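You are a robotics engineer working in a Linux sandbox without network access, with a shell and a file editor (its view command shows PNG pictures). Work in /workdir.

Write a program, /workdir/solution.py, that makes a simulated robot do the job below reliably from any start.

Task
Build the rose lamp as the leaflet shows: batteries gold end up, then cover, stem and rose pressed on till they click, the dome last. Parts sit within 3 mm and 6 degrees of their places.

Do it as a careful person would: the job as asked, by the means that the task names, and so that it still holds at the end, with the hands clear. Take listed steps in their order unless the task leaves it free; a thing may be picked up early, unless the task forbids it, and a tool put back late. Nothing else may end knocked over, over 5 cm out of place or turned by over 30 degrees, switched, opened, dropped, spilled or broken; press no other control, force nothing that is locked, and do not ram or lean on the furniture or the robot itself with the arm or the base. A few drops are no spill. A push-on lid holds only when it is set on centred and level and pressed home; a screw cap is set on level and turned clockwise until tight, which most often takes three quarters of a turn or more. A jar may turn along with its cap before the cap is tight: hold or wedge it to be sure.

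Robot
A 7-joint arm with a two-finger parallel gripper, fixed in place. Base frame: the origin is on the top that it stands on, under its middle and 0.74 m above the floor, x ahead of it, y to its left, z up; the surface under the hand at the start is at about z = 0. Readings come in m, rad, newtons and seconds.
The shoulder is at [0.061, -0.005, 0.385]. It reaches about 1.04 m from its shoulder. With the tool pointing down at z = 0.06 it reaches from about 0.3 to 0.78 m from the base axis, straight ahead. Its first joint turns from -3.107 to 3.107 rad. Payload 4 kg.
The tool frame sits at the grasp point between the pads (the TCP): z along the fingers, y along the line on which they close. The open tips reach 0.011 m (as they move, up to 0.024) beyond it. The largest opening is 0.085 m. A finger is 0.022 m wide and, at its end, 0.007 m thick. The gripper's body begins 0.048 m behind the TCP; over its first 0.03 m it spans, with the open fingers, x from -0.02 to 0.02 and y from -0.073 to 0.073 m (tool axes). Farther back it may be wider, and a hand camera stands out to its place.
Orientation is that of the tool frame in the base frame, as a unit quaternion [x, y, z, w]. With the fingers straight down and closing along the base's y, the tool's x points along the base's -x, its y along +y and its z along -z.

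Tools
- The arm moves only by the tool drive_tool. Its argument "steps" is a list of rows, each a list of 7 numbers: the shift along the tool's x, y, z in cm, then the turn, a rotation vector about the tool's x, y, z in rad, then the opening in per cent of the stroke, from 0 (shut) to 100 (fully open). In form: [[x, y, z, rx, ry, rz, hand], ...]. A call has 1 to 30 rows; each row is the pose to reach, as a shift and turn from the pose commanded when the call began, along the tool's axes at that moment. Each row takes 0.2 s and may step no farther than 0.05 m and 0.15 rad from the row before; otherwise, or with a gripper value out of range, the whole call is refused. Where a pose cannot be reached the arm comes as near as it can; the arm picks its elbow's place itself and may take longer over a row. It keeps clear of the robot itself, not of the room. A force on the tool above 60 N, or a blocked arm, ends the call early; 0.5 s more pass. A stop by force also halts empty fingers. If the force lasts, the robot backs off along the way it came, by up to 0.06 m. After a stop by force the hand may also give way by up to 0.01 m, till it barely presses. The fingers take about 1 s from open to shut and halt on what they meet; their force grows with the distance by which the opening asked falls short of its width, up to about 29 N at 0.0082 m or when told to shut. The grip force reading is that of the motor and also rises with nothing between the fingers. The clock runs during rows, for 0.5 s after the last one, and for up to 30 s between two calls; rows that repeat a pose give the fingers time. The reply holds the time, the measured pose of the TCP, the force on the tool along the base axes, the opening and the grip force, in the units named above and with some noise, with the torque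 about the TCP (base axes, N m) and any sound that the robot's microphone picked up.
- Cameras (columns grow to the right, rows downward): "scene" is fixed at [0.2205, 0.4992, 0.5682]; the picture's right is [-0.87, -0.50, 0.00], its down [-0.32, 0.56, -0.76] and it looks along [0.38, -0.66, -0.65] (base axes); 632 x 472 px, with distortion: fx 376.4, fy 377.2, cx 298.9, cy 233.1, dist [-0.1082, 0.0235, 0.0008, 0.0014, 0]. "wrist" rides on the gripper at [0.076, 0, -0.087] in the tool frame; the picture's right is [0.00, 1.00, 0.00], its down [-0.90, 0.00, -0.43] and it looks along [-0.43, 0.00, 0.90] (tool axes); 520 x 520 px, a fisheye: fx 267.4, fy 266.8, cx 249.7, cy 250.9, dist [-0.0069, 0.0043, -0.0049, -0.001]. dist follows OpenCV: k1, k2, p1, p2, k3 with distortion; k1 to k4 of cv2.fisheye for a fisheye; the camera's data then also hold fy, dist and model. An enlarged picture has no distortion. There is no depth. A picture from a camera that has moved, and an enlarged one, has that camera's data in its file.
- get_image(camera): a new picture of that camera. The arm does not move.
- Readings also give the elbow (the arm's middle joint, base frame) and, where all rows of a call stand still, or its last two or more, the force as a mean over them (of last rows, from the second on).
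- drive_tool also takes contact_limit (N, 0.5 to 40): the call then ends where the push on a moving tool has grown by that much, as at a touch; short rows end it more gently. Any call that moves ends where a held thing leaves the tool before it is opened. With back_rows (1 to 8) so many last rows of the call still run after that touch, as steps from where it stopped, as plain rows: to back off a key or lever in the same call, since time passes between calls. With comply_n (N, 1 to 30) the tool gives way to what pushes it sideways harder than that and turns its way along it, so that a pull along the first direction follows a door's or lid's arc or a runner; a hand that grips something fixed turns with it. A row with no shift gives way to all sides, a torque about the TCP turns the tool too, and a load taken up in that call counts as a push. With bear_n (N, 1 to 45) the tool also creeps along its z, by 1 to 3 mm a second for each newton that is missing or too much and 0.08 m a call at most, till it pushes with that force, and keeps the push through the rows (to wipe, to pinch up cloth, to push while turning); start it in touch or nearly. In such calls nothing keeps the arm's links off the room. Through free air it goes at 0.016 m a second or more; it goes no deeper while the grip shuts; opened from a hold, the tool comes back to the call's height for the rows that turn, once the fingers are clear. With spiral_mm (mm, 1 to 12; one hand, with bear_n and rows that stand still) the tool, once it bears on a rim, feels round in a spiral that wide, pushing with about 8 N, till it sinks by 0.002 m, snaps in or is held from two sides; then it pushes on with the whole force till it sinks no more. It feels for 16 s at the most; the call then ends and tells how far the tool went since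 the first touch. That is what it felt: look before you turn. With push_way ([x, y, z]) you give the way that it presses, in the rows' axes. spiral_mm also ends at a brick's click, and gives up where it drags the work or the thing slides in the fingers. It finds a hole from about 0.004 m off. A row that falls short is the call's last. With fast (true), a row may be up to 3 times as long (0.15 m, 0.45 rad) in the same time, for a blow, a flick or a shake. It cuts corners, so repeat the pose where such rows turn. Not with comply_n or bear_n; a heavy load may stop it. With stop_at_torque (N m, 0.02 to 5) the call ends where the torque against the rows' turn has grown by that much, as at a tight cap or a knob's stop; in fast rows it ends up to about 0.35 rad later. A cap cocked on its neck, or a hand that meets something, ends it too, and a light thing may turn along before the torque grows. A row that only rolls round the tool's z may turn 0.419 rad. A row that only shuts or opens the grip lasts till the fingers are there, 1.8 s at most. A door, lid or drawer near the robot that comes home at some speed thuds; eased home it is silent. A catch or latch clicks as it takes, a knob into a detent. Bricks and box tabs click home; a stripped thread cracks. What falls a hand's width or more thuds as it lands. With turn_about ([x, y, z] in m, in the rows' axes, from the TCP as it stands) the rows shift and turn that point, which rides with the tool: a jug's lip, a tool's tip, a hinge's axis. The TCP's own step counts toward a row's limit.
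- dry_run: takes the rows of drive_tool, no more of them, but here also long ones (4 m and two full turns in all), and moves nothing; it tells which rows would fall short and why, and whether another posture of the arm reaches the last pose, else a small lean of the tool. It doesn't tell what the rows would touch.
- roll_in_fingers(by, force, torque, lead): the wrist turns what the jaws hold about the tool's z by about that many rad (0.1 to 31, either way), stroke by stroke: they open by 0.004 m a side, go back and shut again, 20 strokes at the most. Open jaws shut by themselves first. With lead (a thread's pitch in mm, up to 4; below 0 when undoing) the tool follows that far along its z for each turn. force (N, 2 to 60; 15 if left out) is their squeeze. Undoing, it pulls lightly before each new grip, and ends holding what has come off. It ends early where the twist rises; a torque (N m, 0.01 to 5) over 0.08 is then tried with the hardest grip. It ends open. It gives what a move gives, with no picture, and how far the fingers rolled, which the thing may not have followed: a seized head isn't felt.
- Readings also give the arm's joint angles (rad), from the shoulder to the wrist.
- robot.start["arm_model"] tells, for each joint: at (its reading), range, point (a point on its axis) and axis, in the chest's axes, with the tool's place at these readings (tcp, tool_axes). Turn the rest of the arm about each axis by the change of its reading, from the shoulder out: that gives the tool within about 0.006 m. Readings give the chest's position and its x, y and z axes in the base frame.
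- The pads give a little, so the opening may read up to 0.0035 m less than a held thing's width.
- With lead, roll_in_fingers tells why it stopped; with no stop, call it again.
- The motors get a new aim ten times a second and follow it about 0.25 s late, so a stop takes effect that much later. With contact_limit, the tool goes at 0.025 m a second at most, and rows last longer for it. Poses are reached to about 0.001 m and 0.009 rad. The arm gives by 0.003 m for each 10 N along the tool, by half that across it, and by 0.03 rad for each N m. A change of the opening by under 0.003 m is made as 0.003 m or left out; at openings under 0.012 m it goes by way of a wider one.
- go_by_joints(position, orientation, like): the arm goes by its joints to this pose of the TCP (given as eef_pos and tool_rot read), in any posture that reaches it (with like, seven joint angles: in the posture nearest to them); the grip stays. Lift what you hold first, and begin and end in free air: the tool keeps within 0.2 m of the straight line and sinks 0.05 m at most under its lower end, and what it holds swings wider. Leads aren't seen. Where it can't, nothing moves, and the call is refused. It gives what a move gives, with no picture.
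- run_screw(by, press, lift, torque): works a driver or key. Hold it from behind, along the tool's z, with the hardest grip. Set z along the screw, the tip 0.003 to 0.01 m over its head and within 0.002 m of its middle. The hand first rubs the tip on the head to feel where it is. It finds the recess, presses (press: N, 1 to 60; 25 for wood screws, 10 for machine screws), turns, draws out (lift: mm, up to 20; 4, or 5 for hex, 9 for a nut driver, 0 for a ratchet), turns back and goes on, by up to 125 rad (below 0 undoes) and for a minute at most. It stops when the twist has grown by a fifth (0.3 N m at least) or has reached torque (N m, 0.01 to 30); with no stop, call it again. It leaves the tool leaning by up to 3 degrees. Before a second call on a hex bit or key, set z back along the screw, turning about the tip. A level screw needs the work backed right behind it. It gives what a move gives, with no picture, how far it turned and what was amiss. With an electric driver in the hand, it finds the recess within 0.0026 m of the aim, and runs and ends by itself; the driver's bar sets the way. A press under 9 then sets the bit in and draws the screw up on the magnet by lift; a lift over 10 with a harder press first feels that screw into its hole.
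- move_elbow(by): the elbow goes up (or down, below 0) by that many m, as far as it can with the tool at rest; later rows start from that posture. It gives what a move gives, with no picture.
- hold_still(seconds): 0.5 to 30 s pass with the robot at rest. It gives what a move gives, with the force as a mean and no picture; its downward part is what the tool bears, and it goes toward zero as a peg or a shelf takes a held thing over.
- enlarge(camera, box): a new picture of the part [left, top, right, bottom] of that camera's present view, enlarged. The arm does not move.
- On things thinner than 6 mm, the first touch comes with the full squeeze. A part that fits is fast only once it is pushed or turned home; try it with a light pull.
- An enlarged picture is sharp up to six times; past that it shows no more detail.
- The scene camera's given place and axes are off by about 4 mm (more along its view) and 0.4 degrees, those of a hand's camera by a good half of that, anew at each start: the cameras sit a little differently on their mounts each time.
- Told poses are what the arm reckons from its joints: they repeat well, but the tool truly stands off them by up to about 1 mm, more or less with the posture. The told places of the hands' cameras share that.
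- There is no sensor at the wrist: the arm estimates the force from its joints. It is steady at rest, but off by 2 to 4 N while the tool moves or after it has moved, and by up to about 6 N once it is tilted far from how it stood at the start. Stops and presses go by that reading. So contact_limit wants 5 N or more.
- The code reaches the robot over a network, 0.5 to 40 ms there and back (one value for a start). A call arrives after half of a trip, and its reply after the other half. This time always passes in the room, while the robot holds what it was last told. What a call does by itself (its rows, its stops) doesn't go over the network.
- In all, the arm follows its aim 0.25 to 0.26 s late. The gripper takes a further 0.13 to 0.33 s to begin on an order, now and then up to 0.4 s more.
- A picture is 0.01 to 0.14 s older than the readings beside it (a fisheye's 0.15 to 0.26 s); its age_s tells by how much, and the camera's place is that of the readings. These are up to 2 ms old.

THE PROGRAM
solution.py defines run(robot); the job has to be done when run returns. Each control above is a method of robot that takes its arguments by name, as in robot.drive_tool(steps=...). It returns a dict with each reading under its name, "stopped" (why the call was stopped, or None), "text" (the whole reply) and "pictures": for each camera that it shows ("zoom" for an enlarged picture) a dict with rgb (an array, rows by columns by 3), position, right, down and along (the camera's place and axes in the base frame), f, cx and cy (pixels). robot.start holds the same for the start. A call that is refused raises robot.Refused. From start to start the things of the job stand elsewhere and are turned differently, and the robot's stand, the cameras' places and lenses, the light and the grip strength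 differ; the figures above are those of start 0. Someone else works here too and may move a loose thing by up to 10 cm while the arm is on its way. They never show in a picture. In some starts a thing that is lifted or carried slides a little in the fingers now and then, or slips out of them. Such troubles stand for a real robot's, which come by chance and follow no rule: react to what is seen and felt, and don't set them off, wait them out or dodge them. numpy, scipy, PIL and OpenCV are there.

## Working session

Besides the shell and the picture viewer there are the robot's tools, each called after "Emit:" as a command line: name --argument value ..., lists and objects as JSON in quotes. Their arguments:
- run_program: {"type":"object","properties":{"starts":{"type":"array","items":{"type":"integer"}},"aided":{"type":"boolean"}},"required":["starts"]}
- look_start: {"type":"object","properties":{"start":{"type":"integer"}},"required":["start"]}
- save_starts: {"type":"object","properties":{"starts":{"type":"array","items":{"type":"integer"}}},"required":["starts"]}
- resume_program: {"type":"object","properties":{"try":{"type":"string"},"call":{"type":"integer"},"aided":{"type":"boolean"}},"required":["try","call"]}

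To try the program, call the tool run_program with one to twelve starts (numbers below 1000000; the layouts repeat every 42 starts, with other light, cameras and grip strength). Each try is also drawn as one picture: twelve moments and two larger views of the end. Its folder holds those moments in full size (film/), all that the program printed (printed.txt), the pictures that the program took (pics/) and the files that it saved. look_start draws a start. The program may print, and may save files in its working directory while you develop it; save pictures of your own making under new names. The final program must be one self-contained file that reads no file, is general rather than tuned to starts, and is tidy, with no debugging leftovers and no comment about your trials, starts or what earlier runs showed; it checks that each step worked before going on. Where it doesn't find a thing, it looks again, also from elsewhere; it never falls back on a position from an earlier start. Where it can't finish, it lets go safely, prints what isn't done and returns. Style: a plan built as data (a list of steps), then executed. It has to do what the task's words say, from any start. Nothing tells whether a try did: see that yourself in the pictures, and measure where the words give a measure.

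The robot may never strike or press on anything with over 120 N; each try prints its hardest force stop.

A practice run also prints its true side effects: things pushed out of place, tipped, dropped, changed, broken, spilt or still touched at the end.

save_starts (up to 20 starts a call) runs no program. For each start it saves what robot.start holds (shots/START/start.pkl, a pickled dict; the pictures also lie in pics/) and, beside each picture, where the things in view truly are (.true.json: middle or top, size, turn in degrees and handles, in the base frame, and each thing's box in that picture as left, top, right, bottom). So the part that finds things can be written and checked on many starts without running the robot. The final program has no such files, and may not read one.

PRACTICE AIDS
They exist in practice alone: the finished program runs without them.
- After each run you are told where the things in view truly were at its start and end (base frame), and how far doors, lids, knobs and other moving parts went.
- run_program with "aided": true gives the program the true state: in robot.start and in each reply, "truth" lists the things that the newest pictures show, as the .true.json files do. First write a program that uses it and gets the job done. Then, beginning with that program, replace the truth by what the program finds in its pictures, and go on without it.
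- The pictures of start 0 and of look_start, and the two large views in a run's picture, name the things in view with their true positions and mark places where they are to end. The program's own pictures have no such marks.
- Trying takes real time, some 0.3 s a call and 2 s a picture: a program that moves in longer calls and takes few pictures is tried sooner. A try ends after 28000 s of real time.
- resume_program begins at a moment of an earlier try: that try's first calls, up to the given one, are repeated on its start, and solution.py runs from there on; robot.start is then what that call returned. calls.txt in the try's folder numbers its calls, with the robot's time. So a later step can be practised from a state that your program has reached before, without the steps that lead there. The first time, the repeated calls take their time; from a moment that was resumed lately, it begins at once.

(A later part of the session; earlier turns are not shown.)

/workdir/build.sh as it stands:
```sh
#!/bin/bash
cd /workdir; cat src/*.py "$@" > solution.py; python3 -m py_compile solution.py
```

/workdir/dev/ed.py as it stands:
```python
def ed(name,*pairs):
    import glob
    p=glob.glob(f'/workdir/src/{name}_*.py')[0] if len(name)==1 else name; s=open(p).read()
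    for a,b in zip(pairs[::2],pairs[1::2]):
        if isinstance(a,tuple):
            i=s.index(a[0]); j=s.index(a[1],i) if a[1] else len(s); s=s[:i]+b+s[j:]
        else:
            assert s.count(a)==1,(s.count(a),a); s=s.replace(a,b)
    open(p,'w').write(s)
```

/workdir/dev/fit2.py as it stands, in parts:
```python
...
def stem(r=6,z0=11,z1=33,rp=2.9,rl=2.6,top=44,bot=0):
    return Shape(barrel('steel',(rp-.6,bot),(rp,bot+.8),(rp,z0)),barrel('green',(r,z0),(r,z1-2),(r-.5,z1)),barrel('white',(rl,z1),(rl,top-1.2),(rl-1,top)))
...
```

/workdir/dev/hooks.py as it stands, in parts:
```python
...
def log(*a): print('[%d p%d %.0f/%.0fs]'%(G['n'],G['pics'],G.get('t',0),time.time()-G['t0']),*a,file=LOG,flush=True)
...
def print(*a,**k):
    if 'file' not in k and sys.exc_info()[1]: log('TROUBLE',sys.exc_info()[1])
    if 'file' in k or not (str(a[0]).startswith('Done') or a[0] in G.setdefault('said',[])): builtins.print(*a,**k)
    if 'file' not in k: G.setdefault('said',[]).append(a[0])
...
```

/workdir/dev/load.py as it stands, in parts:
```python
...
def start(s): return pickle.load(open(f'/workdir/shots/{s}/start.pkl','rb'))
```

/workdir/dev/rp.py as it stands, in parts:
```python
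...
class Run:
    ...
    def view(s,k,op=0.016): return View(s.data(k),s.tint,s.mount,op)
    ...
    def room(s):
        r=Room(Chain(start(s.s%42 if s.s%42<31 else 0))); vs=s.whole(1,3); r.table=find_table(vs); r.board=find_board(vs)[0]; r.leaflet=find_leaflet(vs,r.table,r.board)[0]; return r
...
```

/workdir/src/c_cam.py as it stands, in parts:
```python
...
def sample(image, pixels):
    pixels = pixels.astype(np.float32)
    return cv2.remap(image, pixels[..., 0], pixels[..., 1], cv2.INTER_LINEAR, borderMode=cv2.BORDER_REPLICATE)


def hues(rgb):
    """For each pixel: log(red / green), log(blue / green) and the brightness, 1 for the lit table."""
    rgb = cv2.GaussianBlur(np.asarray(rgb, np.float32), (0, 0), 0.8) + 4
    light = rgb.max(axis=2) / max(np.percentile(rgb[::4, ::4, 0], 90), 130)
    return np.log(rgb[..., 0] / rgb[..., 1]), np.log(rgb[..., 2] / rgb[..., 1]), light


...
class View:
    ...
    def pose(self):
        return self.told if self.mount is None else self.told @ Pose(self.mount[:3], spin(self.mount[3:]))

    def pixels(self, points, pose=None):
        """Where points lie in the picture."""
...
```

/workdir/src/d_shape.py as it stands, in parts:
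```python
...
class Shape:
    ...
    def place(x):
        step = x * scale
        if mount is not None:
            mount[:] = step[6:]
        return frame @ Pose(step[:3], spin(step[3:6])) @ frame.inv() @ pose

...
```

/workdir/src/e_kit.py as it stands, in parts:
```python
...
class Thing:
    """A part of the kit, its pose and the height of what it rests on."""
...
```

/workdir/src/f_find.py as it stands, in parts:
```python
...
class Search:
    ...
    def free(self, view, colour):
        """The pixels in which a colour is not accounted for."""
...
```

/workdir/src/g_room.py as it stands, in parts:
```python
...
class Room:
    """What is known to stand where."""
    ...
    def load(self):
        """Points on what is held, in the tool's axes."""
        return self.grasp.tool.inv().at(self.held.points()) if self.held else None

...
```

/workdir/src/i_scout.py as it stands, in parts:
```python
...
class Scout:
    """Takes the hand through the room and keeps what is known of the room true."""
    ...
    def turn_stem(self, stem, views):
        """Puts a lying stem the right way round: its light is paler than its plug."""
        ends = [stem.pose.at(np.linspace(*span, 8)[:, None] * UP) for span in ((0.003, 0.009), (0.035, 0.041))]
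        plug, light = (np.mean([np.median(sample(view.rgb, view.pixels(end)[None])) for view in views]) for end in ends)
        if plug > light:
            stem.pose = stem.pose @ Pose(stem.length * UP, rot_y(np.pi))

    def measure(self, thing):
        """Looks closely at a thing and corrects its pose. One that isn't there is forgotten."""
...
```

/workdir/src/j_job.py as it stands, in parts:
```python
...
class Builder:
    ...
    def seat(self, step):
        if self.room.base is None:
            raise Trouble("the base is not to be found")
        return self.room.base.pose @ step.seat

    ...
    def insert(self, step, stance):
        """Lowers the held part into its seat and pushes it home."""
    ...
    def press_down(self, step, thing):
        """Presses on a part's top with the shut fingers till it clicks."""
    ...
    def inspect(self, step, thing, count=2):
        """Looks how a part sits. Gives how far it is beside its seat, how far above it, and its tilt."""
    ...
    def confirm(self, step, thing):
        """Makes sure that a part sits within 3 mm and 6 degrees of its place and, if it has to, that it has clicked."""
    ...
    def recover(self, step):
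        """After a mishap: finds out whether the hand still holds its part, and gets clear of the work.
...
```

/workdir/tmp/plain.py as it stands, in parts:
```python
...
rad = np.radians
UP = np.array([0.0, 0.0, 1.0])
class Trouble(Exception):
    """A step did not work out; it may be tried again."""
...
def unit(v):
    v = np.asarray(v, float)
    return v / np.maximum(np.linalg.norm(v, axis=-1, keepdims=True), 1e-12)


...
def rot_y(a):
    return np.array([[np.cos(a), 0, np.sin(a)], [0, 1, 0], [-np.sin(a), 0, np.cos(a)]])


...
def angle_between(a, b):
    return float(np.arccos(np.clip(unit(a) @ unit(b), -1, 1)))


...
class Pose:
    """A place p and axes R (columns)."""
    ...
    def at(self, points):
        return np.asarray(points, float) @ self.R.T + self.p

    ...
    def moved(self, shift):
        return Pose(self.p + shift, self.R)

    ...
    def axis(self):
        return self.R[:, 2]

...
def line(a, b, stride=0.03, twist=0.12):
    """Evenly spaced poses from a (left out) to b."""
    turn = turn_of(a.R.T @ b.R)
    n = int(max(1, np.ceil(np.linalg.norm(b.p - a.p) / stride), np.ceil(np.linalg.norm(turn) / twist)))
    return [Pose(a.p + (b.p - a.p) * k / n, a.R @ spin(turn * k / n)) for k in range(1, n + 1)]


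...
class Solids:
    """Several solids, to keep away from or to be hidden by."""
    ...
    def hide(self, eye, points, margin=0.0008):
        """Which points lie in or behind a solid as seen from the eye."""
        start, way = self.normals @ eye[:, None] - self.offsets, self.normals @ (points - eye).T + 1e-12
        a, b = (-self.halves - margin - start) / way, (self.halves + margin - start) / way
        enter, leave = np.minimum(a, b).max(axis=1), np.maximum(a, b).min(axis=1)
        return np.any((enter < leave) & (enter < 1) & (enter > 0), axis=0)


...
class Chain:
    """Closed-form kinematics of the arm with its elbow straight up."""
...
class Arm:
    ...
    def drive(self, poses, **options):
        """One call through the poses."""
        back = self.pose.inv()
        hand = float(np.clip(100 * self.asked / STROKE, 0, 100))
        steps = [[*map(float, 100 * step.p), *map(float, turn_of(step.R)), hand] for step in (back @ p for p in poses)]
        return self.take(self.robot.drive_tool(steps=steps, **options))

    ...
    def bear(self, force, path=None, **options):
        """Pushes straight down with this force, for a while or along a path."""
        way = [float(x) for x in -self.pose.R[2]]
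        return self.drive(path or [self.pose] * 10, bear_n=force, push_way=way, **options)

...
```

View /workdir/tmp/a.png

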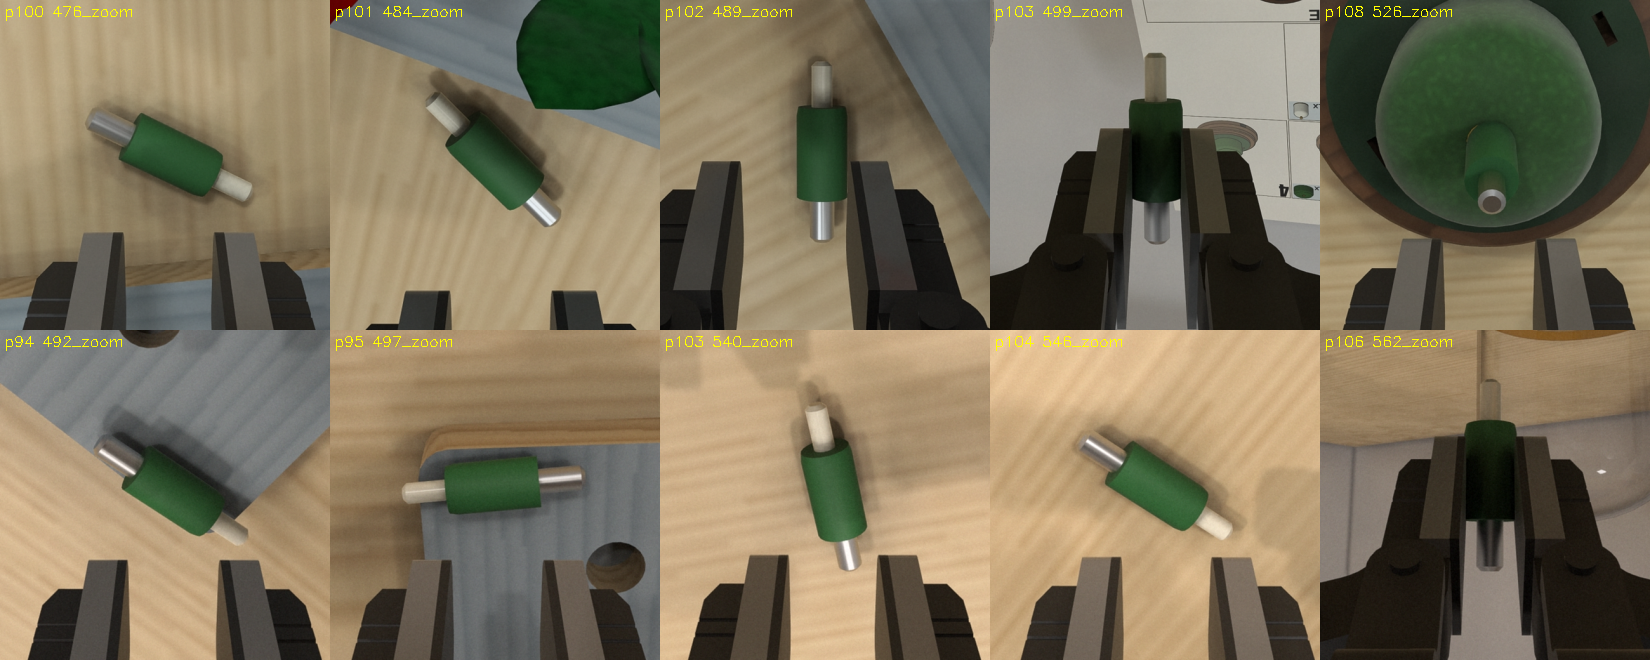

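```bash
cd /workdir/dev; cat > t_ends.py <<'E'
from rp import *
rows=[]
for d in sorted(glob.glob('/workdir/runs/*')):
    if not os.path.exists(d+'/fits.pkl') or not os.path.exists(d+'/log.txt'): continue
    L=open(d+'/log.txt').read()
    ms=[int(m[1]) for m in re.finditer(r' p(\d+) [^\n]*measure stem True[^\n]*tilt (?:9\d|8\d)/',L)]
    if not ms: continue
    try: F=pickle.load(open(d+'/fits.pkl','rb')); R=Run(os.path.basename(d))
    except Exception as e: print(d,e); continue
    for k in ms:
        f=[x for x in F if x[0]==k and x[1]==['stem']]
        if not f: continue
        f=f[-1]; pose=Pose(f[4],f[5]); 
        try: rows.append((os.path.basename(d),k,pose.p,pose.R,f[8].copy(),f[7],R.tint))
        except Exception as e: print(d,e)
pickle.dump(rows,open('/workdir/tmp/stems.pkl','wb')); print(len(rows))
E
python3 t_ends.py
cat > t_ends2.py <<'E'
from rp import *
rows=pickle.load(open('/workdir/tmp/stems.pkl','rb')); out=[]; ims=[]
for run,k,p,Rm,mount,n,tint in rows:
    R=Run(run); R.mount[:]=mount; pose=Pose(p,Rm); fe=[]
    for j in range(n):
        v=R.view(k-j); a,b,light=hues(v.rgb); f=[]
        side=unit(np.cross(pose.axis,pose.at([0,0,0.022])-v.pose.p))
        for span in ((0.002,0.008),(0.036,0.042)):
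            pts=pose.at(np.linspace(*span,7)[:,None]*UP)[:,None]+np.linspace(-0.002,0.002,9)[:,None]*side
            px=v.pixels(pts); l=np.log(sample(light,px)); w=sample(a-b,px)
            f.append([np.median(w),np.median(l),np.percentile(l,20),np.std(l,axis=1).mean()])
        fe.append(np.subtract(f[1],f[0]))
    out.append((run,k,np.array(fe)))
    print(run,k,' | '.join(' '.join('%5.2f'%x for x in f) for f in fe))
pickle.dump(out,open('/workdir/tmp/stemf.pkl','wb'))
E
python3 t_ends2.py > ../tmp/ends.txt; wc -l ../tmp/ends.txt; python3 - <<'E'
import pickle,numpy as np
np.set_printoptions(precision=2,suppress=True,linewidth=170)
o=pickle.load(open('/workdir/tmp/stemf.pkl','rb'))
M=np.array([f.mean(0) for _,_,f in o]); s=np.sign(M[:,0])[:,None]; S=M*s
for i,n in enumerate(['warm','median','p20','std']): print(n,np.percentile(S[:,i],[0,2,5,25,50,75,95,98,100]))
for (r,k,f),m,sg in zip(o,S,s):
    if m[0]<0.12 or m[2]<0.05 or m[3]>0: print(r,k,sg,(f*sg).ravel())
E
```

```text
171
171 ../tmp/ends.txt
warm [0.   0.01 0.01 0.03 0.06 0.09 0.15 0.18 0.3 ]
median [-1.08 -0.67 -0.58  0.21  0.4   0.5   0.6   0.62  0.95]
p20 [-1.12 -0.67 -0.62  0.32  0.4   0.52  0.62  0.64  0.68]
std [-0.22 -0.19 -0.17 -0.14 -0.09 -0.05  0.11  0.16  0.21]
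013_start0 88 [1.] [ 0.01  0.38  0.65 -0.23  0.01  0.41  0.13  0.07]
013_start0 105 [1.] [ 0.11  0.19  0.28 -0.14  0.05  0.49  0.5   0.  ]
013_start0 107 [1.] [ 0.05  0.5   0.5   0.02  0.11  0.19  0.26 -0.12]
013_start20 55 [1.] [ 0.14  0.04 -0.04 -0.08  0.09  0.26  0.35 -0.08]
013_start23 73 [1.] [ 0.01  0.42  0.7  -0.22  0.    0.46  0.33 -0.1 ]
013_start3 78 [1.] [-0.01  0.51  0.69 -0.1   0.04  0.54  0.3   0.03]
013_start3 80 [1.] [ 0.04  0.57  0.31  0.05 -0.01  0.54  0.72 -0.1 ]
013_start3 87 [-1.] [0.01 0.61 0.6  0.   0.05 0.42 0.3  0.1 ]
014_start0 79 [1.] [ 0.02  0.39  0.64 -0.25  0.    0.4   0.08  0.15]
014_start0 87 [1.] [ 0.06  0.42  0.42 -0.03  0.11  0.32  0.34 -0.12]
014_start20 89 [1.] [ 0.06  0.58  0.52 -0.18  0.03  0.49  0.33 -0.01]
014_start20 97 [1.] [ 0.07  0.43  0.42 -0.01  0.08  0.25  0.33 -0.11]
014_start23 84 [1.] [ 0.01  0.43  0.71 -0.22  0.    0.45  0.34 -0.09]
014_start28 47 [-1.] [ 0.1   0.18 -0.07  0.05  0.09  0.23  0.15 -0.11]
014_start28 77 [1.] [ 0.05  0.33  0.34 -0.14  0.14  0.4   0.38 -0.  ]
015_start4 102 [-1.] [-0.04  0.52  0.76 -0.12  0.06  0.44  0.48 -0.14]
015_start4 104 [1.] [ 0.07  0.39  0.59 -0.16 -0.06  0.5   0.76 -0.14]
016_start10 93 [1.] [ 0.06  0.27  0.06 -0.05  0.09  0.21 -0.05 -0.08]
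016_start10 103 [-1.] [ 0.07  0.42  0.38 -0.12 -0.03  0.79  0.78 -0.06]
016_start12 99 [1.] [ 0.02  0.45  0.65 -0.18  0.07  0.27  0.08 -0.02]
016_start12 108 [-1.] [ 0.08 -0.6  -0.47  0.03 -0.07 -0.33 -0.49  0.21]
016_start13 62 [1.] [ 0.03  0.62  0.46 -0.09  0.03  0.65  0.66 -0.08]
016_start13 97 [1.] [ 0.01  0.45  0.4  -0.16  0.02  0.41  0.64 -0.21]
016_start13 106 [1.] [ 0.07  0.43  0.43 -0.14 -0.02  0.71  0.77 -0.03]
016_start15 63 [1.] [ 0.07  0.3   0.36 -0.01  0.14 -0.04 -0.04 -0.02]
016_start15 100 [1.] [ 0.13  0.08  0.07 -0.07  0.05  0.4   0.22  0.13]
016_start15 109 [1.] [ 0.06  0.51  0.44 -0.12  0.07  0.31  0.53 -0.15]
016_start4 71 [1.] [-0.04  0.53  0.74 -0.11  0.06  0.44  0.5  -0.16]
016_start4 95 [1.] [-0.02  0.46  0.73 -0.12  0.05  0.43  0.44 -0.15]
016_start4 97 [1.] [ 0.06  0.39  0.54 -0.14 -0.01  0.43  0.71 -0.13]
016_start7 94 [1.] [ 0.08  0.55  0.71 -0.28  0.04  0.64  0.56  0.14]
016_start9 73 [1.] [ 0.05  0.43  0.45 -0.2  -0.01  0.69  0.71 -0.02]
016_start9 94 [1.] [ 0.06  0.41  0.51 -0.22  0.05  0.58  0.46  0.05]
016_start9 102 [1.] [ 0.05  0.47  0.54 -0.14 -0.03  0.64  0.71 -0.09]
020_start19 92 [1.] [ 0.11 -0.15 -0.26  0.    0.07  0.31  0.42 -0.05]
020_start19 99 [1.] [ 0.03  0.58  0.53 -0.16  0.08  0.33  0.35 -0.14]
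020_start21 35 [1.] [ 0.12  0.28  0.3  -0.13 -0.01  0.4   0.54 -0.03]
020_start21 83 [-1.] [ 0.11  0.22  0.26 -0.1   0.08  0.2   0.25 -0.18]
020_start21 90 [-1.] [ 0.02  0.62  0.61 -0.18  0.08  0.35  0.41 -0.15]
020_start22 91 [1.] [ 0.03  0.46  0.48 -0.08 -0.01  0.35  0.29  0.  ]
020_start22 100 [1.] [-0.04  0.62  0.71 -0.13  0.06  0.43  0.46 -0.15]
020_start24 78 [-1.] [ 0.09  0.36  0.38 -0.21  0.03  0.8   0.72 -0.01]
020_start24 86 [1.] [ 0.07  0.54  0.57 -0.1   0.06  0.33  0.35 -0.16]
020_start25 98 [1.] [-0.01  0.6   0.69 -0.07  0.05  0.58  0.36  0.03]
020_start25 107 [1.] [ 0.05  0.39  0.21  0.15 -0.02  0.23 -0.4   0.16]
020_start25 113 [1.] [ 0.06  0.4   0.21  0.14 -0.02  0.28 -0.37  0.15]
020_start25 123 [1.] [ 0.02  0.19 -0.27  0.3   0.02  0.35 -0.26  0.07  0.05  0.41  0.25  0.11]
020_start25 132 [1.] [ 0.06  0.55  0.58 -0.01  0.06  0.47  0.37 -0.13]
020_start27 22 [1.] [ 0.05  0.58  0.58 -0.12  0.    0.43  0.56 -0.07]
020_start27 88 [1.] [ 0.04  0.41  0.65 -0.24  0.01  0.42  0.21 -0.13]
021_start17 29 [-1.] [ 0.03  0.52  0.45 -0.21  0.03  0.53  0.3  -0.11]
021_start17 75 [1.] [ 0.03  0.55  0.64 -0.22  0.04  0.41  0.04 -0.06]
021_start17 83 [1.] [ 0.    0.52  0.72 -0.17  0.06  0.37  0.52 -0.16]
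021_start20 97 [1.] [ 0.02  0.57  0.55 -0.07  0.05  0.42  0.61 -0.23]
021_start27 13 [1.] [-0.    0.41  0.3  -0.08  0.02  0.34  0.66 -0.25]
021_start27 81 [1.] [ 0.03  0.49  0.26 -0.04  0.07  0.56  0.45  0.01]
021_start30 73 [1.] [ 0.08  0.58  0.57 -0.22 -0.04  0.74  0.47  0.13]
021_start30 81 [1.] [ 0.02  0.58  0.6  -0.14  0.1   0.32  0.33 -0.16]
021_start42 78 [1.] [ 0.01  0.37  0.57 -0.19  0.02  0.45  0.08  0.08]
021_start42 86 [1.] [ 0.04  0.38  0.53 -0.09  0.12  0.2   0.27 -0.12]
021_start45 75 [1.] [ 0.    0.5   0.72 -0.1   0.06  0.62  0.37 -0.01]
021_start45 83 [1.] [ 0.05  0.49  0.48 -0.07  0.07  0.41  0.61 -0.21]
021_start65 84 [1.] [ 0.05  0.42  0.28 -0.09  0.03  0.46  0.36 -0.02]
021_start70 81 [1.] [ 0.1   0.15  0.09 -0.09  0.03  0.33  0.37 -0.14]
021_start70 88 [-1.] [-0.05  0.54  0.63 -0.11  0.09  0.36  0.42 -0.18]
023_start17 27 [1.] [ 0.07  0.46  0.26 -0.1   0.06  0.39  0.42 -0.18]
023_start17 93 [1.] [ 0.05  0.36  0.25 -0.09  0.06  0.39  0.27 -0.13]
023_start17 105 [1.] [ 0.03  0.61  0.61 -0.09  0.06  0.48  0.32 -0.12]
023_start17 113 [1.] [ 0.03  0.55  0.58 -0.04  0.11  0.16  0.26 -0.17]
023_start46 81 [-1.] [ 0.07  0.47  0.55 -0.14 -0.02  0.53  0.75 -0.13]
023_start46 91 [1.] [-0.01  0.67  0.84 -0.13  0.06  0.41  0.52 -0.16]
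023_start49 90 [1.] [ 0.08  0.44  0.48 -0.2   0.05  0.58  0.48  0.09]
023_start60 94 [-1.] [ 0.28 -0.52 -0.47 -0.02 -0.1   0.02 -0.11  0.11]
023_start60 160 [-1.] [-0.14 -0.08 -0.9   0.45  0.28 -1.14 -1.15 -0.03]
023_start60 273 [-1.] [ 0.34 -1.03 -1.06 -0.03 -0.11 -0.9  -1.17  0.44]
023_start60 275 [-1.] [ 0.16 -0.48 -0.43  0.3   0.04 -0.8  -0.82 -0.07]
023_start60 280 [1.] [-0.05  0.79  0.81  0.01  0.2  -0.08  0.03 -0.37]
023_start60 285 [1.] [ 0.16 -0.    0.07 -0.35 -0.06  0.82  0.87 -0.04]
023_start60 290 [1.] [-0.05  0.8   0.92 -0.05  0.21 -0.09  0.05 -0.38]
023_start60 297 [-1.] [ 0.12 -0.58 -0.68  0.02 -0.14 -0.05 -0.3   0.35  0.04 -0.75 -0.83  0.05]
023_start60 305 [-1.] [ 0.34 -1.37 -1.13 -0.02  0.12 -0.6  -0.69  0.03 -0.19  0.04 -0.34  0.38  0.04 -0.75 -0.8   0.03]
023_start60 321 [1.] [ 0.31  0.01 -0.3   0.04  0.24 -0.33 -0.15 -0.07]
023_start60 325 [-1.] [ 0.31 -1.02 -0.06 -0.05  0.07 -1.14 -1.29  0.41]
023_start60 330 [-1.] [ 0.22 -0.51 -0.53  0.22  0.05 -0.78 -0.8  -0.07]
023_start60 335 [-1.] [ 0.05 -0.77 -0.78 -0.06  0.23 -0.58 -0.46  0.17]
023_start60 340 [-1.] [ 0.22 -0.59 -0.51  0.2   0.04 -0.75 -0.74 -0.07]
023_start60 345 [-1.] [ 0.04 -0.77 -0.79 -0.05  0.23 -0.57 -0.46  0.15]
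023_start65 142 [1.] [ 0.04  0.4   0.26 -0.07  0.06  0.49  0.39 -0.02]
023_start66 45 [-1.] [ 0.02  0.75  0.79 -0.05  0.05  0.49  0.32 -0.17]
023_start66 89 [1.] [ 0.05  0.48  0.3  -0.16 -0.    0.7   0.72 -0.06]
023_start66 97 [1.] [ 0.11  0.34  0.34 -0.16  0.05  0.44  0.5  -0.11]
024_start44 123 [1.] [ 0.12  0.09  0.48 -0.26  0.09  0.34  0.36 -0.04]
024_start44 139 [1.] [ 0.1   0.1   0.48 -0.24  0.14  0.3   0.34 -0.03]
024_start44 151 [1.] [ 0.14  0.29  0.34 -0.03  0.1   0.08  0.47 -0.23]
024_start48 95 [1.] [ 0.05  0.72  0.48 -0.04  0.1   0.48  0.57 -0.26]
024_start51 85 [1.] [ 0.03  0.68  0.69 -0.02  0.07  0.46  0.54 -0.19]
024_start51 94 [1.] [ 0.1   0.39  0.55 -0.15 -0.04  0.67  0.67  0.  ]
024_start52 84 [1.] [ 0.05  0.21  0.27 -0.18  0.15  0.28  0.15  0.01]
024_start52 95 [1.] [ 0.04  0.32  0.56 -0.23  0.11  0.36  0.16 -0.11]
024_start52 104 [1.] [ 0.06  0.44  0.59 -0.16  0.1   0.32  0.33 -0.13]
024_start54 92 [1.] [ 0.04  0.39  0.57 -0.12  0.09  0.27  0.12 -0.06]
024_start54 100 [1.] [ 0.07  0.55  0.53  0.    0.13  0.18  0.23 -0.17]
024_start55 53 [-1.] [ 0.01  0.44  0.75 -0.24 -0.    0.54  0.46 -0.19]
024_start55 85 [1.] [ 0.02  0.41  0.67 -0.22  0.03  0.44  0.39 -0.18]
024_start55 98 [1.] [-0.    0.38  0.07 -0.05  0.07  0.42  0.41 -0.03]
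024_start60 91 [1.] [ 0.05  0.58  0.39 -0.14  0.04  0.5   0.44 -0.12]
025_start52 48 [1.] [ 0.03  0.26  0.25 -0.05  0.12  0.22 -0.24 -0.01]
027_start45 26 [1.] [-0.01  0.47  0.69 -0.1   0.04  0.56  0.25  0.04]
027_start45 48 [1.] [-0.    0.52  0.72 -0.1   0.06  0.63  0.36  0.01]
027_start49 41 [1.] [ 0.03  0.55  0.54  0.02  0.07  0.66  0.38 -0.07]
027_start57 35 [1.] [ 0.11  0.05  0.09 -0.13  0.02  0.54  0.39  0.06]
028_start45 32 [1.] [-0.01  0.63  0.72 -0.1   0.06  0.61  0.47 -0.03]
029_start101 31 [1.] [ 0.02  0.54  0.6  -0.2   0.05  0.35  0.13 -0.13]
029_start101 102 [1.] [ 0.02  0.19 -0.12 -0.02  0.05  0.38  0.38 -0.16]
029_start101 111 [1.] [ 0.1   0.19  0.25 -0.11  0.04  0.48  0.48 -0.02]
029_start103 101 [1.] [ 0.12  0.08 -0.19 -0.03  0.08  0.28  0.39 -0.02]
029_start104 87 [-1.] [ 0.1   0.33  0.25 -0.19  0.11  0.1  -0.01 -0.07]
029_start104 97 [1.] [ 0.    0.47  0.26 -0.    0.04  0.3   0.59 -0.25]
029_start104 129 [1.] [ 0.08  0.35  0.36 -0.14  0.01  0.42  0.47 -0.14]
029_start105 36 [1.] [ 0.16  0.31  0.28 -0.11 -0.02  0.35  0.42  0.01]
029_start105 106 [1.] [ 0.09  0.33  0.34 -0.11  0.    0.44  0.41 -0.05]
029_start105 113 [1.] [ 0.05  0.48  0.44 -0.    0.13  0.25  0.21 -0.08]
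029_start106 85 [-1.] [ 0.03  0.52  0.48 -0.06  0.02  0.4   0.44 -0.15]
029_start106 94 [1.] [ 0.03  0.48  0.65 -0.22  0.03  0.64  0.59 -0.06]
029_start109 110 [1.] [-0.02  0.61  0.71 -0.07  0.05  0.54  0.28  0.05]
029_start109 119 [1.] [ 0.08 -0.16  0.01 -0.06  0.13  0.07 -0.04 -0.09]
029_start109 126 [1.] [-0.01  0.61  0.66 -0.04  0.08  0.39  0.39 -0.12]
029_start111 15 [1.] [ 0.05  0.43  0.61 -0.24 -0.01  0.41  0.31 -0.05]
029_start111 85 [1.] [ 0.08  0.58  0.53 -0.11  0.    0.44  0.76 -0.25]
029_start114 78 [1.] [-0.02  0.6   0.65 -0.07  0.04  0.38  0.15 -0.09]
029_start114 87 [-1.] [ 0.06  0.38  0.45 -0.19  0.12  0.54  0.59 -0.19]
029_start84 137 [1.] [ 0.01  0.34  0.6  -0.22  0.03  0.48  0.16  0.05]
029_start84 145 [1.] [ 0.13  0.15  0.17 -0.11  0.04  0.46  0.55 -0.04]
030_start87 75 [1.] [0.07 0.48 0.2  0.02 0.01 0.67 0.46 0.04]
030_start87 83 [1.] [-0.05  0.58  0.52 -0.03  0.07  0.38  0.56 -0.19]
030_start88 91 [1.] [-0.02  0.47  0.6  -0.08  0.05  0.6   0.52 -0.13]
030_start88 93 [1.] [ 0.05  0.47  0.54 -0.13 -0.01  0.47  0.64 -0.09]
030_start91 83 [1.] [ 0.03  0.56  0.6  -0.03  0.07  0.42  0.28 -0.14]
030_start91 93 [1.] [ 0.07  0.41  0.29 -0.14  0.03  0.54  0.56 -0.02]
030_start91 103 [1.] [ 0.04  0.54  0.58 -0.02  0.06  0.41  0.3  -0.15]
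030_start91 113 [1.] [ 0.04  0.59  0.59 -0.04  0.06  0.41  0.33 -0.16]
030_start91 123 [1.] [ 0.    0.57  0.58 -0.02  0.08  0.36  0.23 -0.13]
030_start91 131 [1.] [ 0.02  0.51  0.43  0.08  0.04  0.47  0.35 -0.11]
030_start93 76 [1.] [-0.01  0.65  0.71 -0.03  0.05  0.42 -0.02 -0.19]
030_start93 83 [-1.] [-0.05 -0.49 -0.53  0.11  0.06 -0.61 -0.75  0.09]
030_start94 32 [-1.] [ 0.1   0.23  0.17 -0.15  0.06  0.16 -0.18 -0.03]
030_start94 82 [-1.] [ 0.07  0.24 -0.02 -0.02  0.12  0.25  0.21 -0.  ]
030_start96 82 [1.] [ 0.09  0.21  0.46 -0.21  0.01  0.31  0.04  0.18]
030_start96 90 [1.] [ 0.06  0.54  0.5  -0.01  0.12  0.16  0.15 -0.07]
```

```bash
cd /workdir; python3 - <<'E'
import re,glob,collections
C=collections.Counter()
for f in sorted(glob.glob('runs/02*/log.txt')+glob.glob('runs/03*/log.txt')):
    L=open(f).read()
    for part in L.split(' STEP ')[1:]:
        t=part.split('\n')[0]
        if t.startswith('press'):
            ins=re.findall(r'inserted (\w+) left (\[[^\]]*\])',part); n=len(re.findall('snap|click',part))
            C[t,len(ins),n]+=1
            if ins and (n!=1 or ins[-1][0]=='False'): print(f[5:-8],t,ins,'snaps',n, re.findall(r"bear_n': (\d+)[^\n]*op (\S+)[^\n]*snap",part))
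            for m in re.finditer(r"\{([^\n]*)\} p [^\n]*F \[[^,]*,[^,]*, ([^\]]*)\] op (\S+)[^\n]*snap",part): C[t,'by',m[1],'pressdown' if float(m[3])<1 else '']+=1
for k in sorted(C,key=str): print(k,C[k])
E
python3 - <<'E'
import pickle,numpy as np
np.set_printoptions(precision=2,suppress=True,linewidth=170)
o=[x for x in pickle.load(open('/workdir/tmp/stemf.pkl','rb')) if x[0]!='023_start60']
M=np.array([f.mean(0) for _,_,f in o]); s=np.sign(M@[4,1,1,-1])[:,None]; S=M*s
for i,n in enumerate(['warm','median','p20','std']): print(n,np.percentile(S[:,i],[0,2,5,25,50,75,95,98,100]),S[:,i].mean()/S[:,i].std())
w=np.linalg.solve(np.cov(S.T),S.mean(0)); w/=w[1]; print(w); z=S@w; print(z.mean()/z.std(),np.sort(z)[:8])
for w in ([4,1,0,0],[3,1,0,-1],[4,1,0,-1],[5,1,0,0]): z=S@w; print(w,z.mean()/z.std(),np.sort(z)[:6])
A=np.vstack([f*sg for (_,_,f),sg in zip(o,s)])
for w in ([0,1,0,0],[4,1,0,0],[3,1,0,-1],[4,1,0,-1],[5,1,0,0]): z=A@w; print('single',w,z.mean()/z.std(),np.sort(z)[:6])
E
```

```text
024_start52 press the stem on [('False', '[-2.5 -0.5 -1.1]')] snaps 0 []
024_start52 press the rose on [('False', '[ 0.   0.8 -0.8]')] snaps 0 []
029_start103 press the stem on [('False', '[ 0.1 -0.1 -0.6]')] snaps 0 []
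029_start103 press the rose on [('False', '[ 1.8 -0.   1. ]')] snaps 0 []
029_start111 press the stem on [('False', '[ 0.5 -1.2  4.6]')] snaps 1 [('14', '0.0')]
('press the cover on', 'by', "'bear_n': 16", '') 34
('press the cover on', 'by', "'bear_n': 20", '') 33
('press the cover on', 0, 0) 3
('press the cover on', 1, 1) 67
('press the rose on', 'by', "'bear_n': 14", '') 45
('press the rose on', 'by', "'bear_n': 14, 'spiral_mm': 4", '') 2
('press the rose on', 'by', "'bear_n': 18", '') 8
('press the rose on', 'by', "'bear_n': 22", '') 1
('press the rose on', 1, 0) 2
('press the rose on', 1, 1) 56
('press the stem on', 'by', "'bear_n': 14", '') 53
('press the stem on', 'by', "'bear_n': 14", 'pressdown') 1
('press the stem on', 'by', "'bear_n': 18", '') 9
('press the stem on', 0, 0) 2
('press the stem on', 1, 0) 2
('press the stem on', 1, 1) 63
warm [-0.    0.01  0.01  0.02  0.05  0.09  0.15  0.16  0.3 ] 1.2713930612133635
median [-0.04  0.06  0.1   0.29  0.42  0.5   0.59  0.62  0.66] 2.4814817797465762
p20 [-0.09 -0.01  0.06  0.34  0.41  0.52  0.63  0.65  0.68] 2.374069321431619
std [-0.21 -0.18 -0.17 -0.14 -0.1  -0.06 -0.01  0.05  0.16] -1.5762500390683827
[ 2.79  1.   -0.08 -0.34]
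5.881770773220416 [0.28 0.3  0.34 0.35 0.35 0.39 0.41 0.41]
[4, 1, 0, 0] 5.32396614842551 [0.36 0.38 0.4  0.41 0.42 0.43]
[3, 1, 0, -1] 5.465680866187095 [0.2  0.25 0.25 0.35 0.38 0.43]
[4, 1, 0, -1] 5.148754146150614 [0.21 0.27 0.28 0.46 0.47 0.48]
[5, 1, 0, 0] 4.553890250237792 [0.37 0.41 0.43 0.43 0.44 0.44]
single [0, 1, 0, 0] 2.1185526415122093 [-0.23 -0.16 -0.15 -0.1  -0.07 -0.04]
single [4, 1, 0, 0] 3.474095943646045 [0.14 0.18 0.21 0.26 0.27 0.28]
single [3, 1, 0, -1] 3.9650591217136926 [-0.04  0.    0.08  0.16  0.17  0.17]
single [4, 1, 0, -1] 3.5599518156263907 [-0.02 -0.01  0.06  0.18  0.24  0.25]
single [5, 1, 0, 0] 3.0206936069067796 [0.11 0.19 0.2  0.22 0.24 0.27]
```

```bash
cd /workdir; cat > tmp/e.py <<'E'
import sys; sys.path.insert(0,'/workdir/dev')
from ed import ed
ed('i',('    def turn_stem(','    def measure('),
'''    def turn_stem(self, stem, views):
        """Puts a lying stem the right way round: its light is paler and warmer in colour than its steel plug."""
        def ivory(view, end):
            steps = np.linspace(-1, 1, 9)[:, None]
            across = unit(np.cross(stem.pose.axis, end - view.pose.p))
            pixels = view.pixels((end + 0.003 * steps * stem.pose.axis)[:, None] + 0.002 * steps * across)
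            red, blue, light = (sample(image, pixels) for image in hues(view.rgb))
            return np.median(np.log(light)) + 3 * np.median(red - blue)

        ends, screens = stem.pose.at([0.005 * UP, 0.039 * UP]), self.room.screens(stem)
        views = [view for view in views if not Solids(view.hand + screens).hide(view.pose.p, ends).any()] or views
        if sum(ivory(view, ends[0]) - ivory(view, ends[1]) for view in views) > 0:
            stem.pose = stem.pose @ Pose(stem.length * UP, rot_y(np.pi))

''',
'''            differs = angle_between(*ups) > 0.12 or abs((free.pose.p - best.pose.p)[2]) > 0.003
''','''            least = 0.25 if thing.name == "rose" else 0.12  # uneven petals look like a slight tilt
            differs = angle_between(*ups) > least or abs((free.pose.p - best.pose.p)[2]) > 0.003
''')
ed('j',
'''

class Builder:''','''TRIES = 4  # after so many misses, a part is moved elsewhere and taken anew


class Builder:''',
'if thing.misses < 4 or','if thing.misses < TRIES or',
'if thing.misses <= 4 else','if thing.misses <= TRIES else',
'''        arm.bear(5, line(arm.pose, arm.pose.moved(shift), 0.004))
''','''        arm.bear(6, [arm.pose] * 20)
        arm.bear(6, line(arm.pose, arm.pose.moved(shift), 0.004))
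''',
'''            raise Trouble("the %s does not go in" % step.part)
''','''            raise Trouble("the %s does not go in" % step.part)
        if step.part == "stem" and not arm.clicked and arm.pose.p[2] < tool.p[2] + 0.002:
            self.room.held.misses = TRIES
            raise Trouble("the stem goes in without a click, so it may be upside down")
''',
('    def confirm(','    def recover('),
'''    def confirm(self, step, thing):
        """Makes sure that a part has clicked or, if it is none that does, sits within 3 mm and 6 degrees of its place."""
        arm = self.arm
        for count in (2, 4):
            beside, above, tilt = self.inspect(step, thing, count)
            if step.clicks and not arm.clicked and beside < 0.006 and tilt < rad(15):
                self.press_down(step, thing)
            if arm.clicked if step.clicks else np.hypot(beside, above) < 0.003 and tilt < rad(6):
                thing.pose = self.seat(step)
                return
        thing.seat, thing.floor, thing.views = None, max(thing.kind.sockets, default=0.0), []
        raise Trouble("the %s does not sit right" % thing.name)

''')
E
python3 tmp/e.py; sed -n 1,26p src/j_job.py; awk 'length>120 {print FILENAME": "FNR": "length}' src/*.py; sed -n '/STEP press the stem/,/STEP push leaf 1/p' runs/029_start111/log.txt | sed 's/drive_tool //' | cut -c1-170 | tail -16; grep -n "enlarge\|zoom" runs/030_start91/calls.txt | sed -n 55,64p; sed -n 358,366p runs/030_start91/calls.txt
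```

```text
# ---------------------------------------------------------------- the job

# gates:  the heights above its seat at which the part's foot passes into something narrow
# forces: the pushes (N) that are tried in turn to bring it home
Step = namedtuple("Step", "title part seat gates forces clicks")

PLAN = [
    *[Step("put battery %d in, gold end up" % k, "battery", Pose(well + 0.006 * UP), (0.034,), (7,), False)
      for k, well in enumerate(WELLS, 1)],
    Step("press the cover on", "cover", Pose(FELT * UP), (0.023, 0.006), (16, 20, 24), True),
    Step("press the stem on", "stem", Pose(0.060 * UP), (0.011,), (14, 18, 22), True),
    *[Step("push leaf %d into its slot" % k, "leaf", Pose(slot + 0.022 * UP), (0.012,), (9, 12), False)
      for k, slot in enumerate(SLOTS, 1)],
    Step("press the rose on", "rose", Pose(0.093 * UP), (0.011,), (14, 18, 22), True),
    Step("set the dome over it all", "dome", Pose(0.027 * UP), (0.108, 0.007), (5,), False),
]
TRIES = 4  # after so many misses, a part is moved elsewhere and taken anew


class Builder:
    """Carries out the steps of the plan."""

    def __init__(self, robot):
        self.scout = Scout(robot)
src/j_job.py: 306: 122
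[373 p86 610/716s]   picked: last look share 0.69 moved [-0.4 -0.2  0. ] rot [-0.  0. -0.] op 11.5 g 33.4
[373 p86 610/716s]   insert c1.4 lean 60 roll -0 ease 0.21 op 28
[380 p87 624/729s]    hold share 0.61 best 0.61 moved [-0.1 -0.2 -0.4] rot [-0.  -0.  -0.1] err[ 0.6 -0.2  1.7] tilt 0/1 yaw -30/150.0
[382 p88 625/731s]    base share 1.00 moved [ 2.6 -0.7  0. ] rot [ 0. -0.  0.] err[ 3.2 -1.   0. ] tilt 0/0 yaw -113/-112.0
[385 p89 628/735s]    hold share 0.82 best 0.83 moved [0.3 0.3 0.2] rot [-0.1 -0.2 -0.1] err[ 1.2 -0.1  1.1] tilt 0/1 yaw -30/150.0
[387 p90 630/737s]    base share 1.00 moved [-0.3  0.2  0. ] rot [ 0.   0.  -0.2] err[ 2.9 -0.8  0. ] tilt 0/0 yaw -113/-112.0
[392 p90 636/740s]       {'contact_limit': 9} p [300.5 166.1 101.8] F [-0.6, -2.0, -0.5] op 11.5  touch 
[393 p90 638/742s]       {'bear_n': 14} p [300.5 165.7 100.3] F [-3.1, -1.4, 13.9] op 11.5  
[394 p90 641/743s]       {'bear_n': 18} p [300.7 165.6  99.8] F [-4.2, -2.1, 18.3] op 11.5  
[395 p90 644/745s]       {'bear_n': 22} p [301.1 165.2  99.4] F [-4.4, -1.9, 21.7] op 11.5  
[395 p90 644/745s]   inserted False left [ 0.5 -1.2  4.6] F [-4.4, -1.9, 21.7]
[411 p93 667/762s]   seated 0.4 5.6 0.3 shares 0.60 0.60 err[ 1.2 -0.6  0.6] tilt 0/0 yaw -113/152.0
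[414 p93 676/765s]       {'contact_limit': 9} p [318.4 155.7 133.2] F [0.1, 0.3, -0.6] op 0.0  touch 
[415 p93 678/767s]       {'bear_n': 14} p [318.5 155.9 127.7] F [0.0, 0.8, 14.1] op 0.0  snap
[426 p96 691/783s]   seated 0.4 0.5 0.2 shares 0.57 0.57 err[ 1.1 -0.5  0.5] tilt 0/0 yaw -113/152.0
[426 p96 691/783s] STEP push leaf 1 into its slot
311:311 540.1 s enlarge
313:313 540.9 s enlarge
322:322 553.8 s enlarge
327:327 563.8 s enlarge
330:330 571.4 s enlarge
334:334 579.9 s enlarge
359:359 615.8 s enlarge
362:362 621.5 s enlarge
376:376 652.6 s enlarge
379:379 658.3 s enlarge
358 615.7 s drive_tool
359 615.8 s enlarge
360 620.8 s drive_tool
361 621.5 s drive_tool
362 621.5 s enlarge
363 627.1 s drive_tool
364 628.7 s drive_tool
365 630.5 s drive_tool
366 635.6 s drive_tool
```

```bash
cd /workdir; cat > tmp/e.py <<'E'
import sys; sys.path.insert(0,'/workdir/dev')
from ed import ed
ed('j','''"""Makes sure that a part has clicked or, if it is none that does, sits within 3 mm and 6 degrees of its place."""''',
'''"""Makes sure that a part has clicked or, if it has no catch, sits within 3 mm and 6 degrees of its place."""''')
E
python3 tmp/e.py; cat > dev/flip.py <<'E'

# ---- test: get a lying stem's direction wrong till it has failed to click once
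_turn_stem=Scout.turn_stem
def turn_stem(s,stem,views):
    _turn_stem(s,stem,views)
    if not any('without a click' in x for x in G.get('said',[])):
        stem.pose=stem.pose@Pose(stem.length*UP,rot_y(np.pi)); log('  FLIPPED')
Scout.turn_stem=turn_stem
E
cd dev; cat > t_ends3.py <<'E'
from rp import *
rows=pickle.load(open('/workdir/tmp/stems.pkl','rb')); o=pickle.load(open('/workdir/tmp/stemf.pkl','rb')); bad=0
for (run,k,p,Rm,mount,n,tint),(_,_,f) in zip(rows,o):
    if run=='023_start60' or run<'024': continue
    R=Run(run); R.mount[:]=mount; th=Thing('stem',Pose(p,Rm)); s=Scout.__new__(Scout); s.room=Room(Chain(start(0))); s.room.board=Pose([2,2,0])
    s.turn_stem(th,[R.view(k-j) for j in range(n)])
    got=np.sign(th.pose.axis@Rm[:,2]); want=np.sign(f.mean(0)@[4,1,1,-1]); bad+=got!=want
    if got!=want or run in('029_start103','024_start52'): print(run,k,got,want)
print('bad',bad)
E
python3 t_ends3.py; cd ..; ./build.sh dev/hooks.py dev/flip.py
```

```text
024_start52 84 1.0 1.0
024_start52 95 1.0 1.0
024_start52 104 1.0 1.0
029_start103 101 1.0 1.0
bad 0
```

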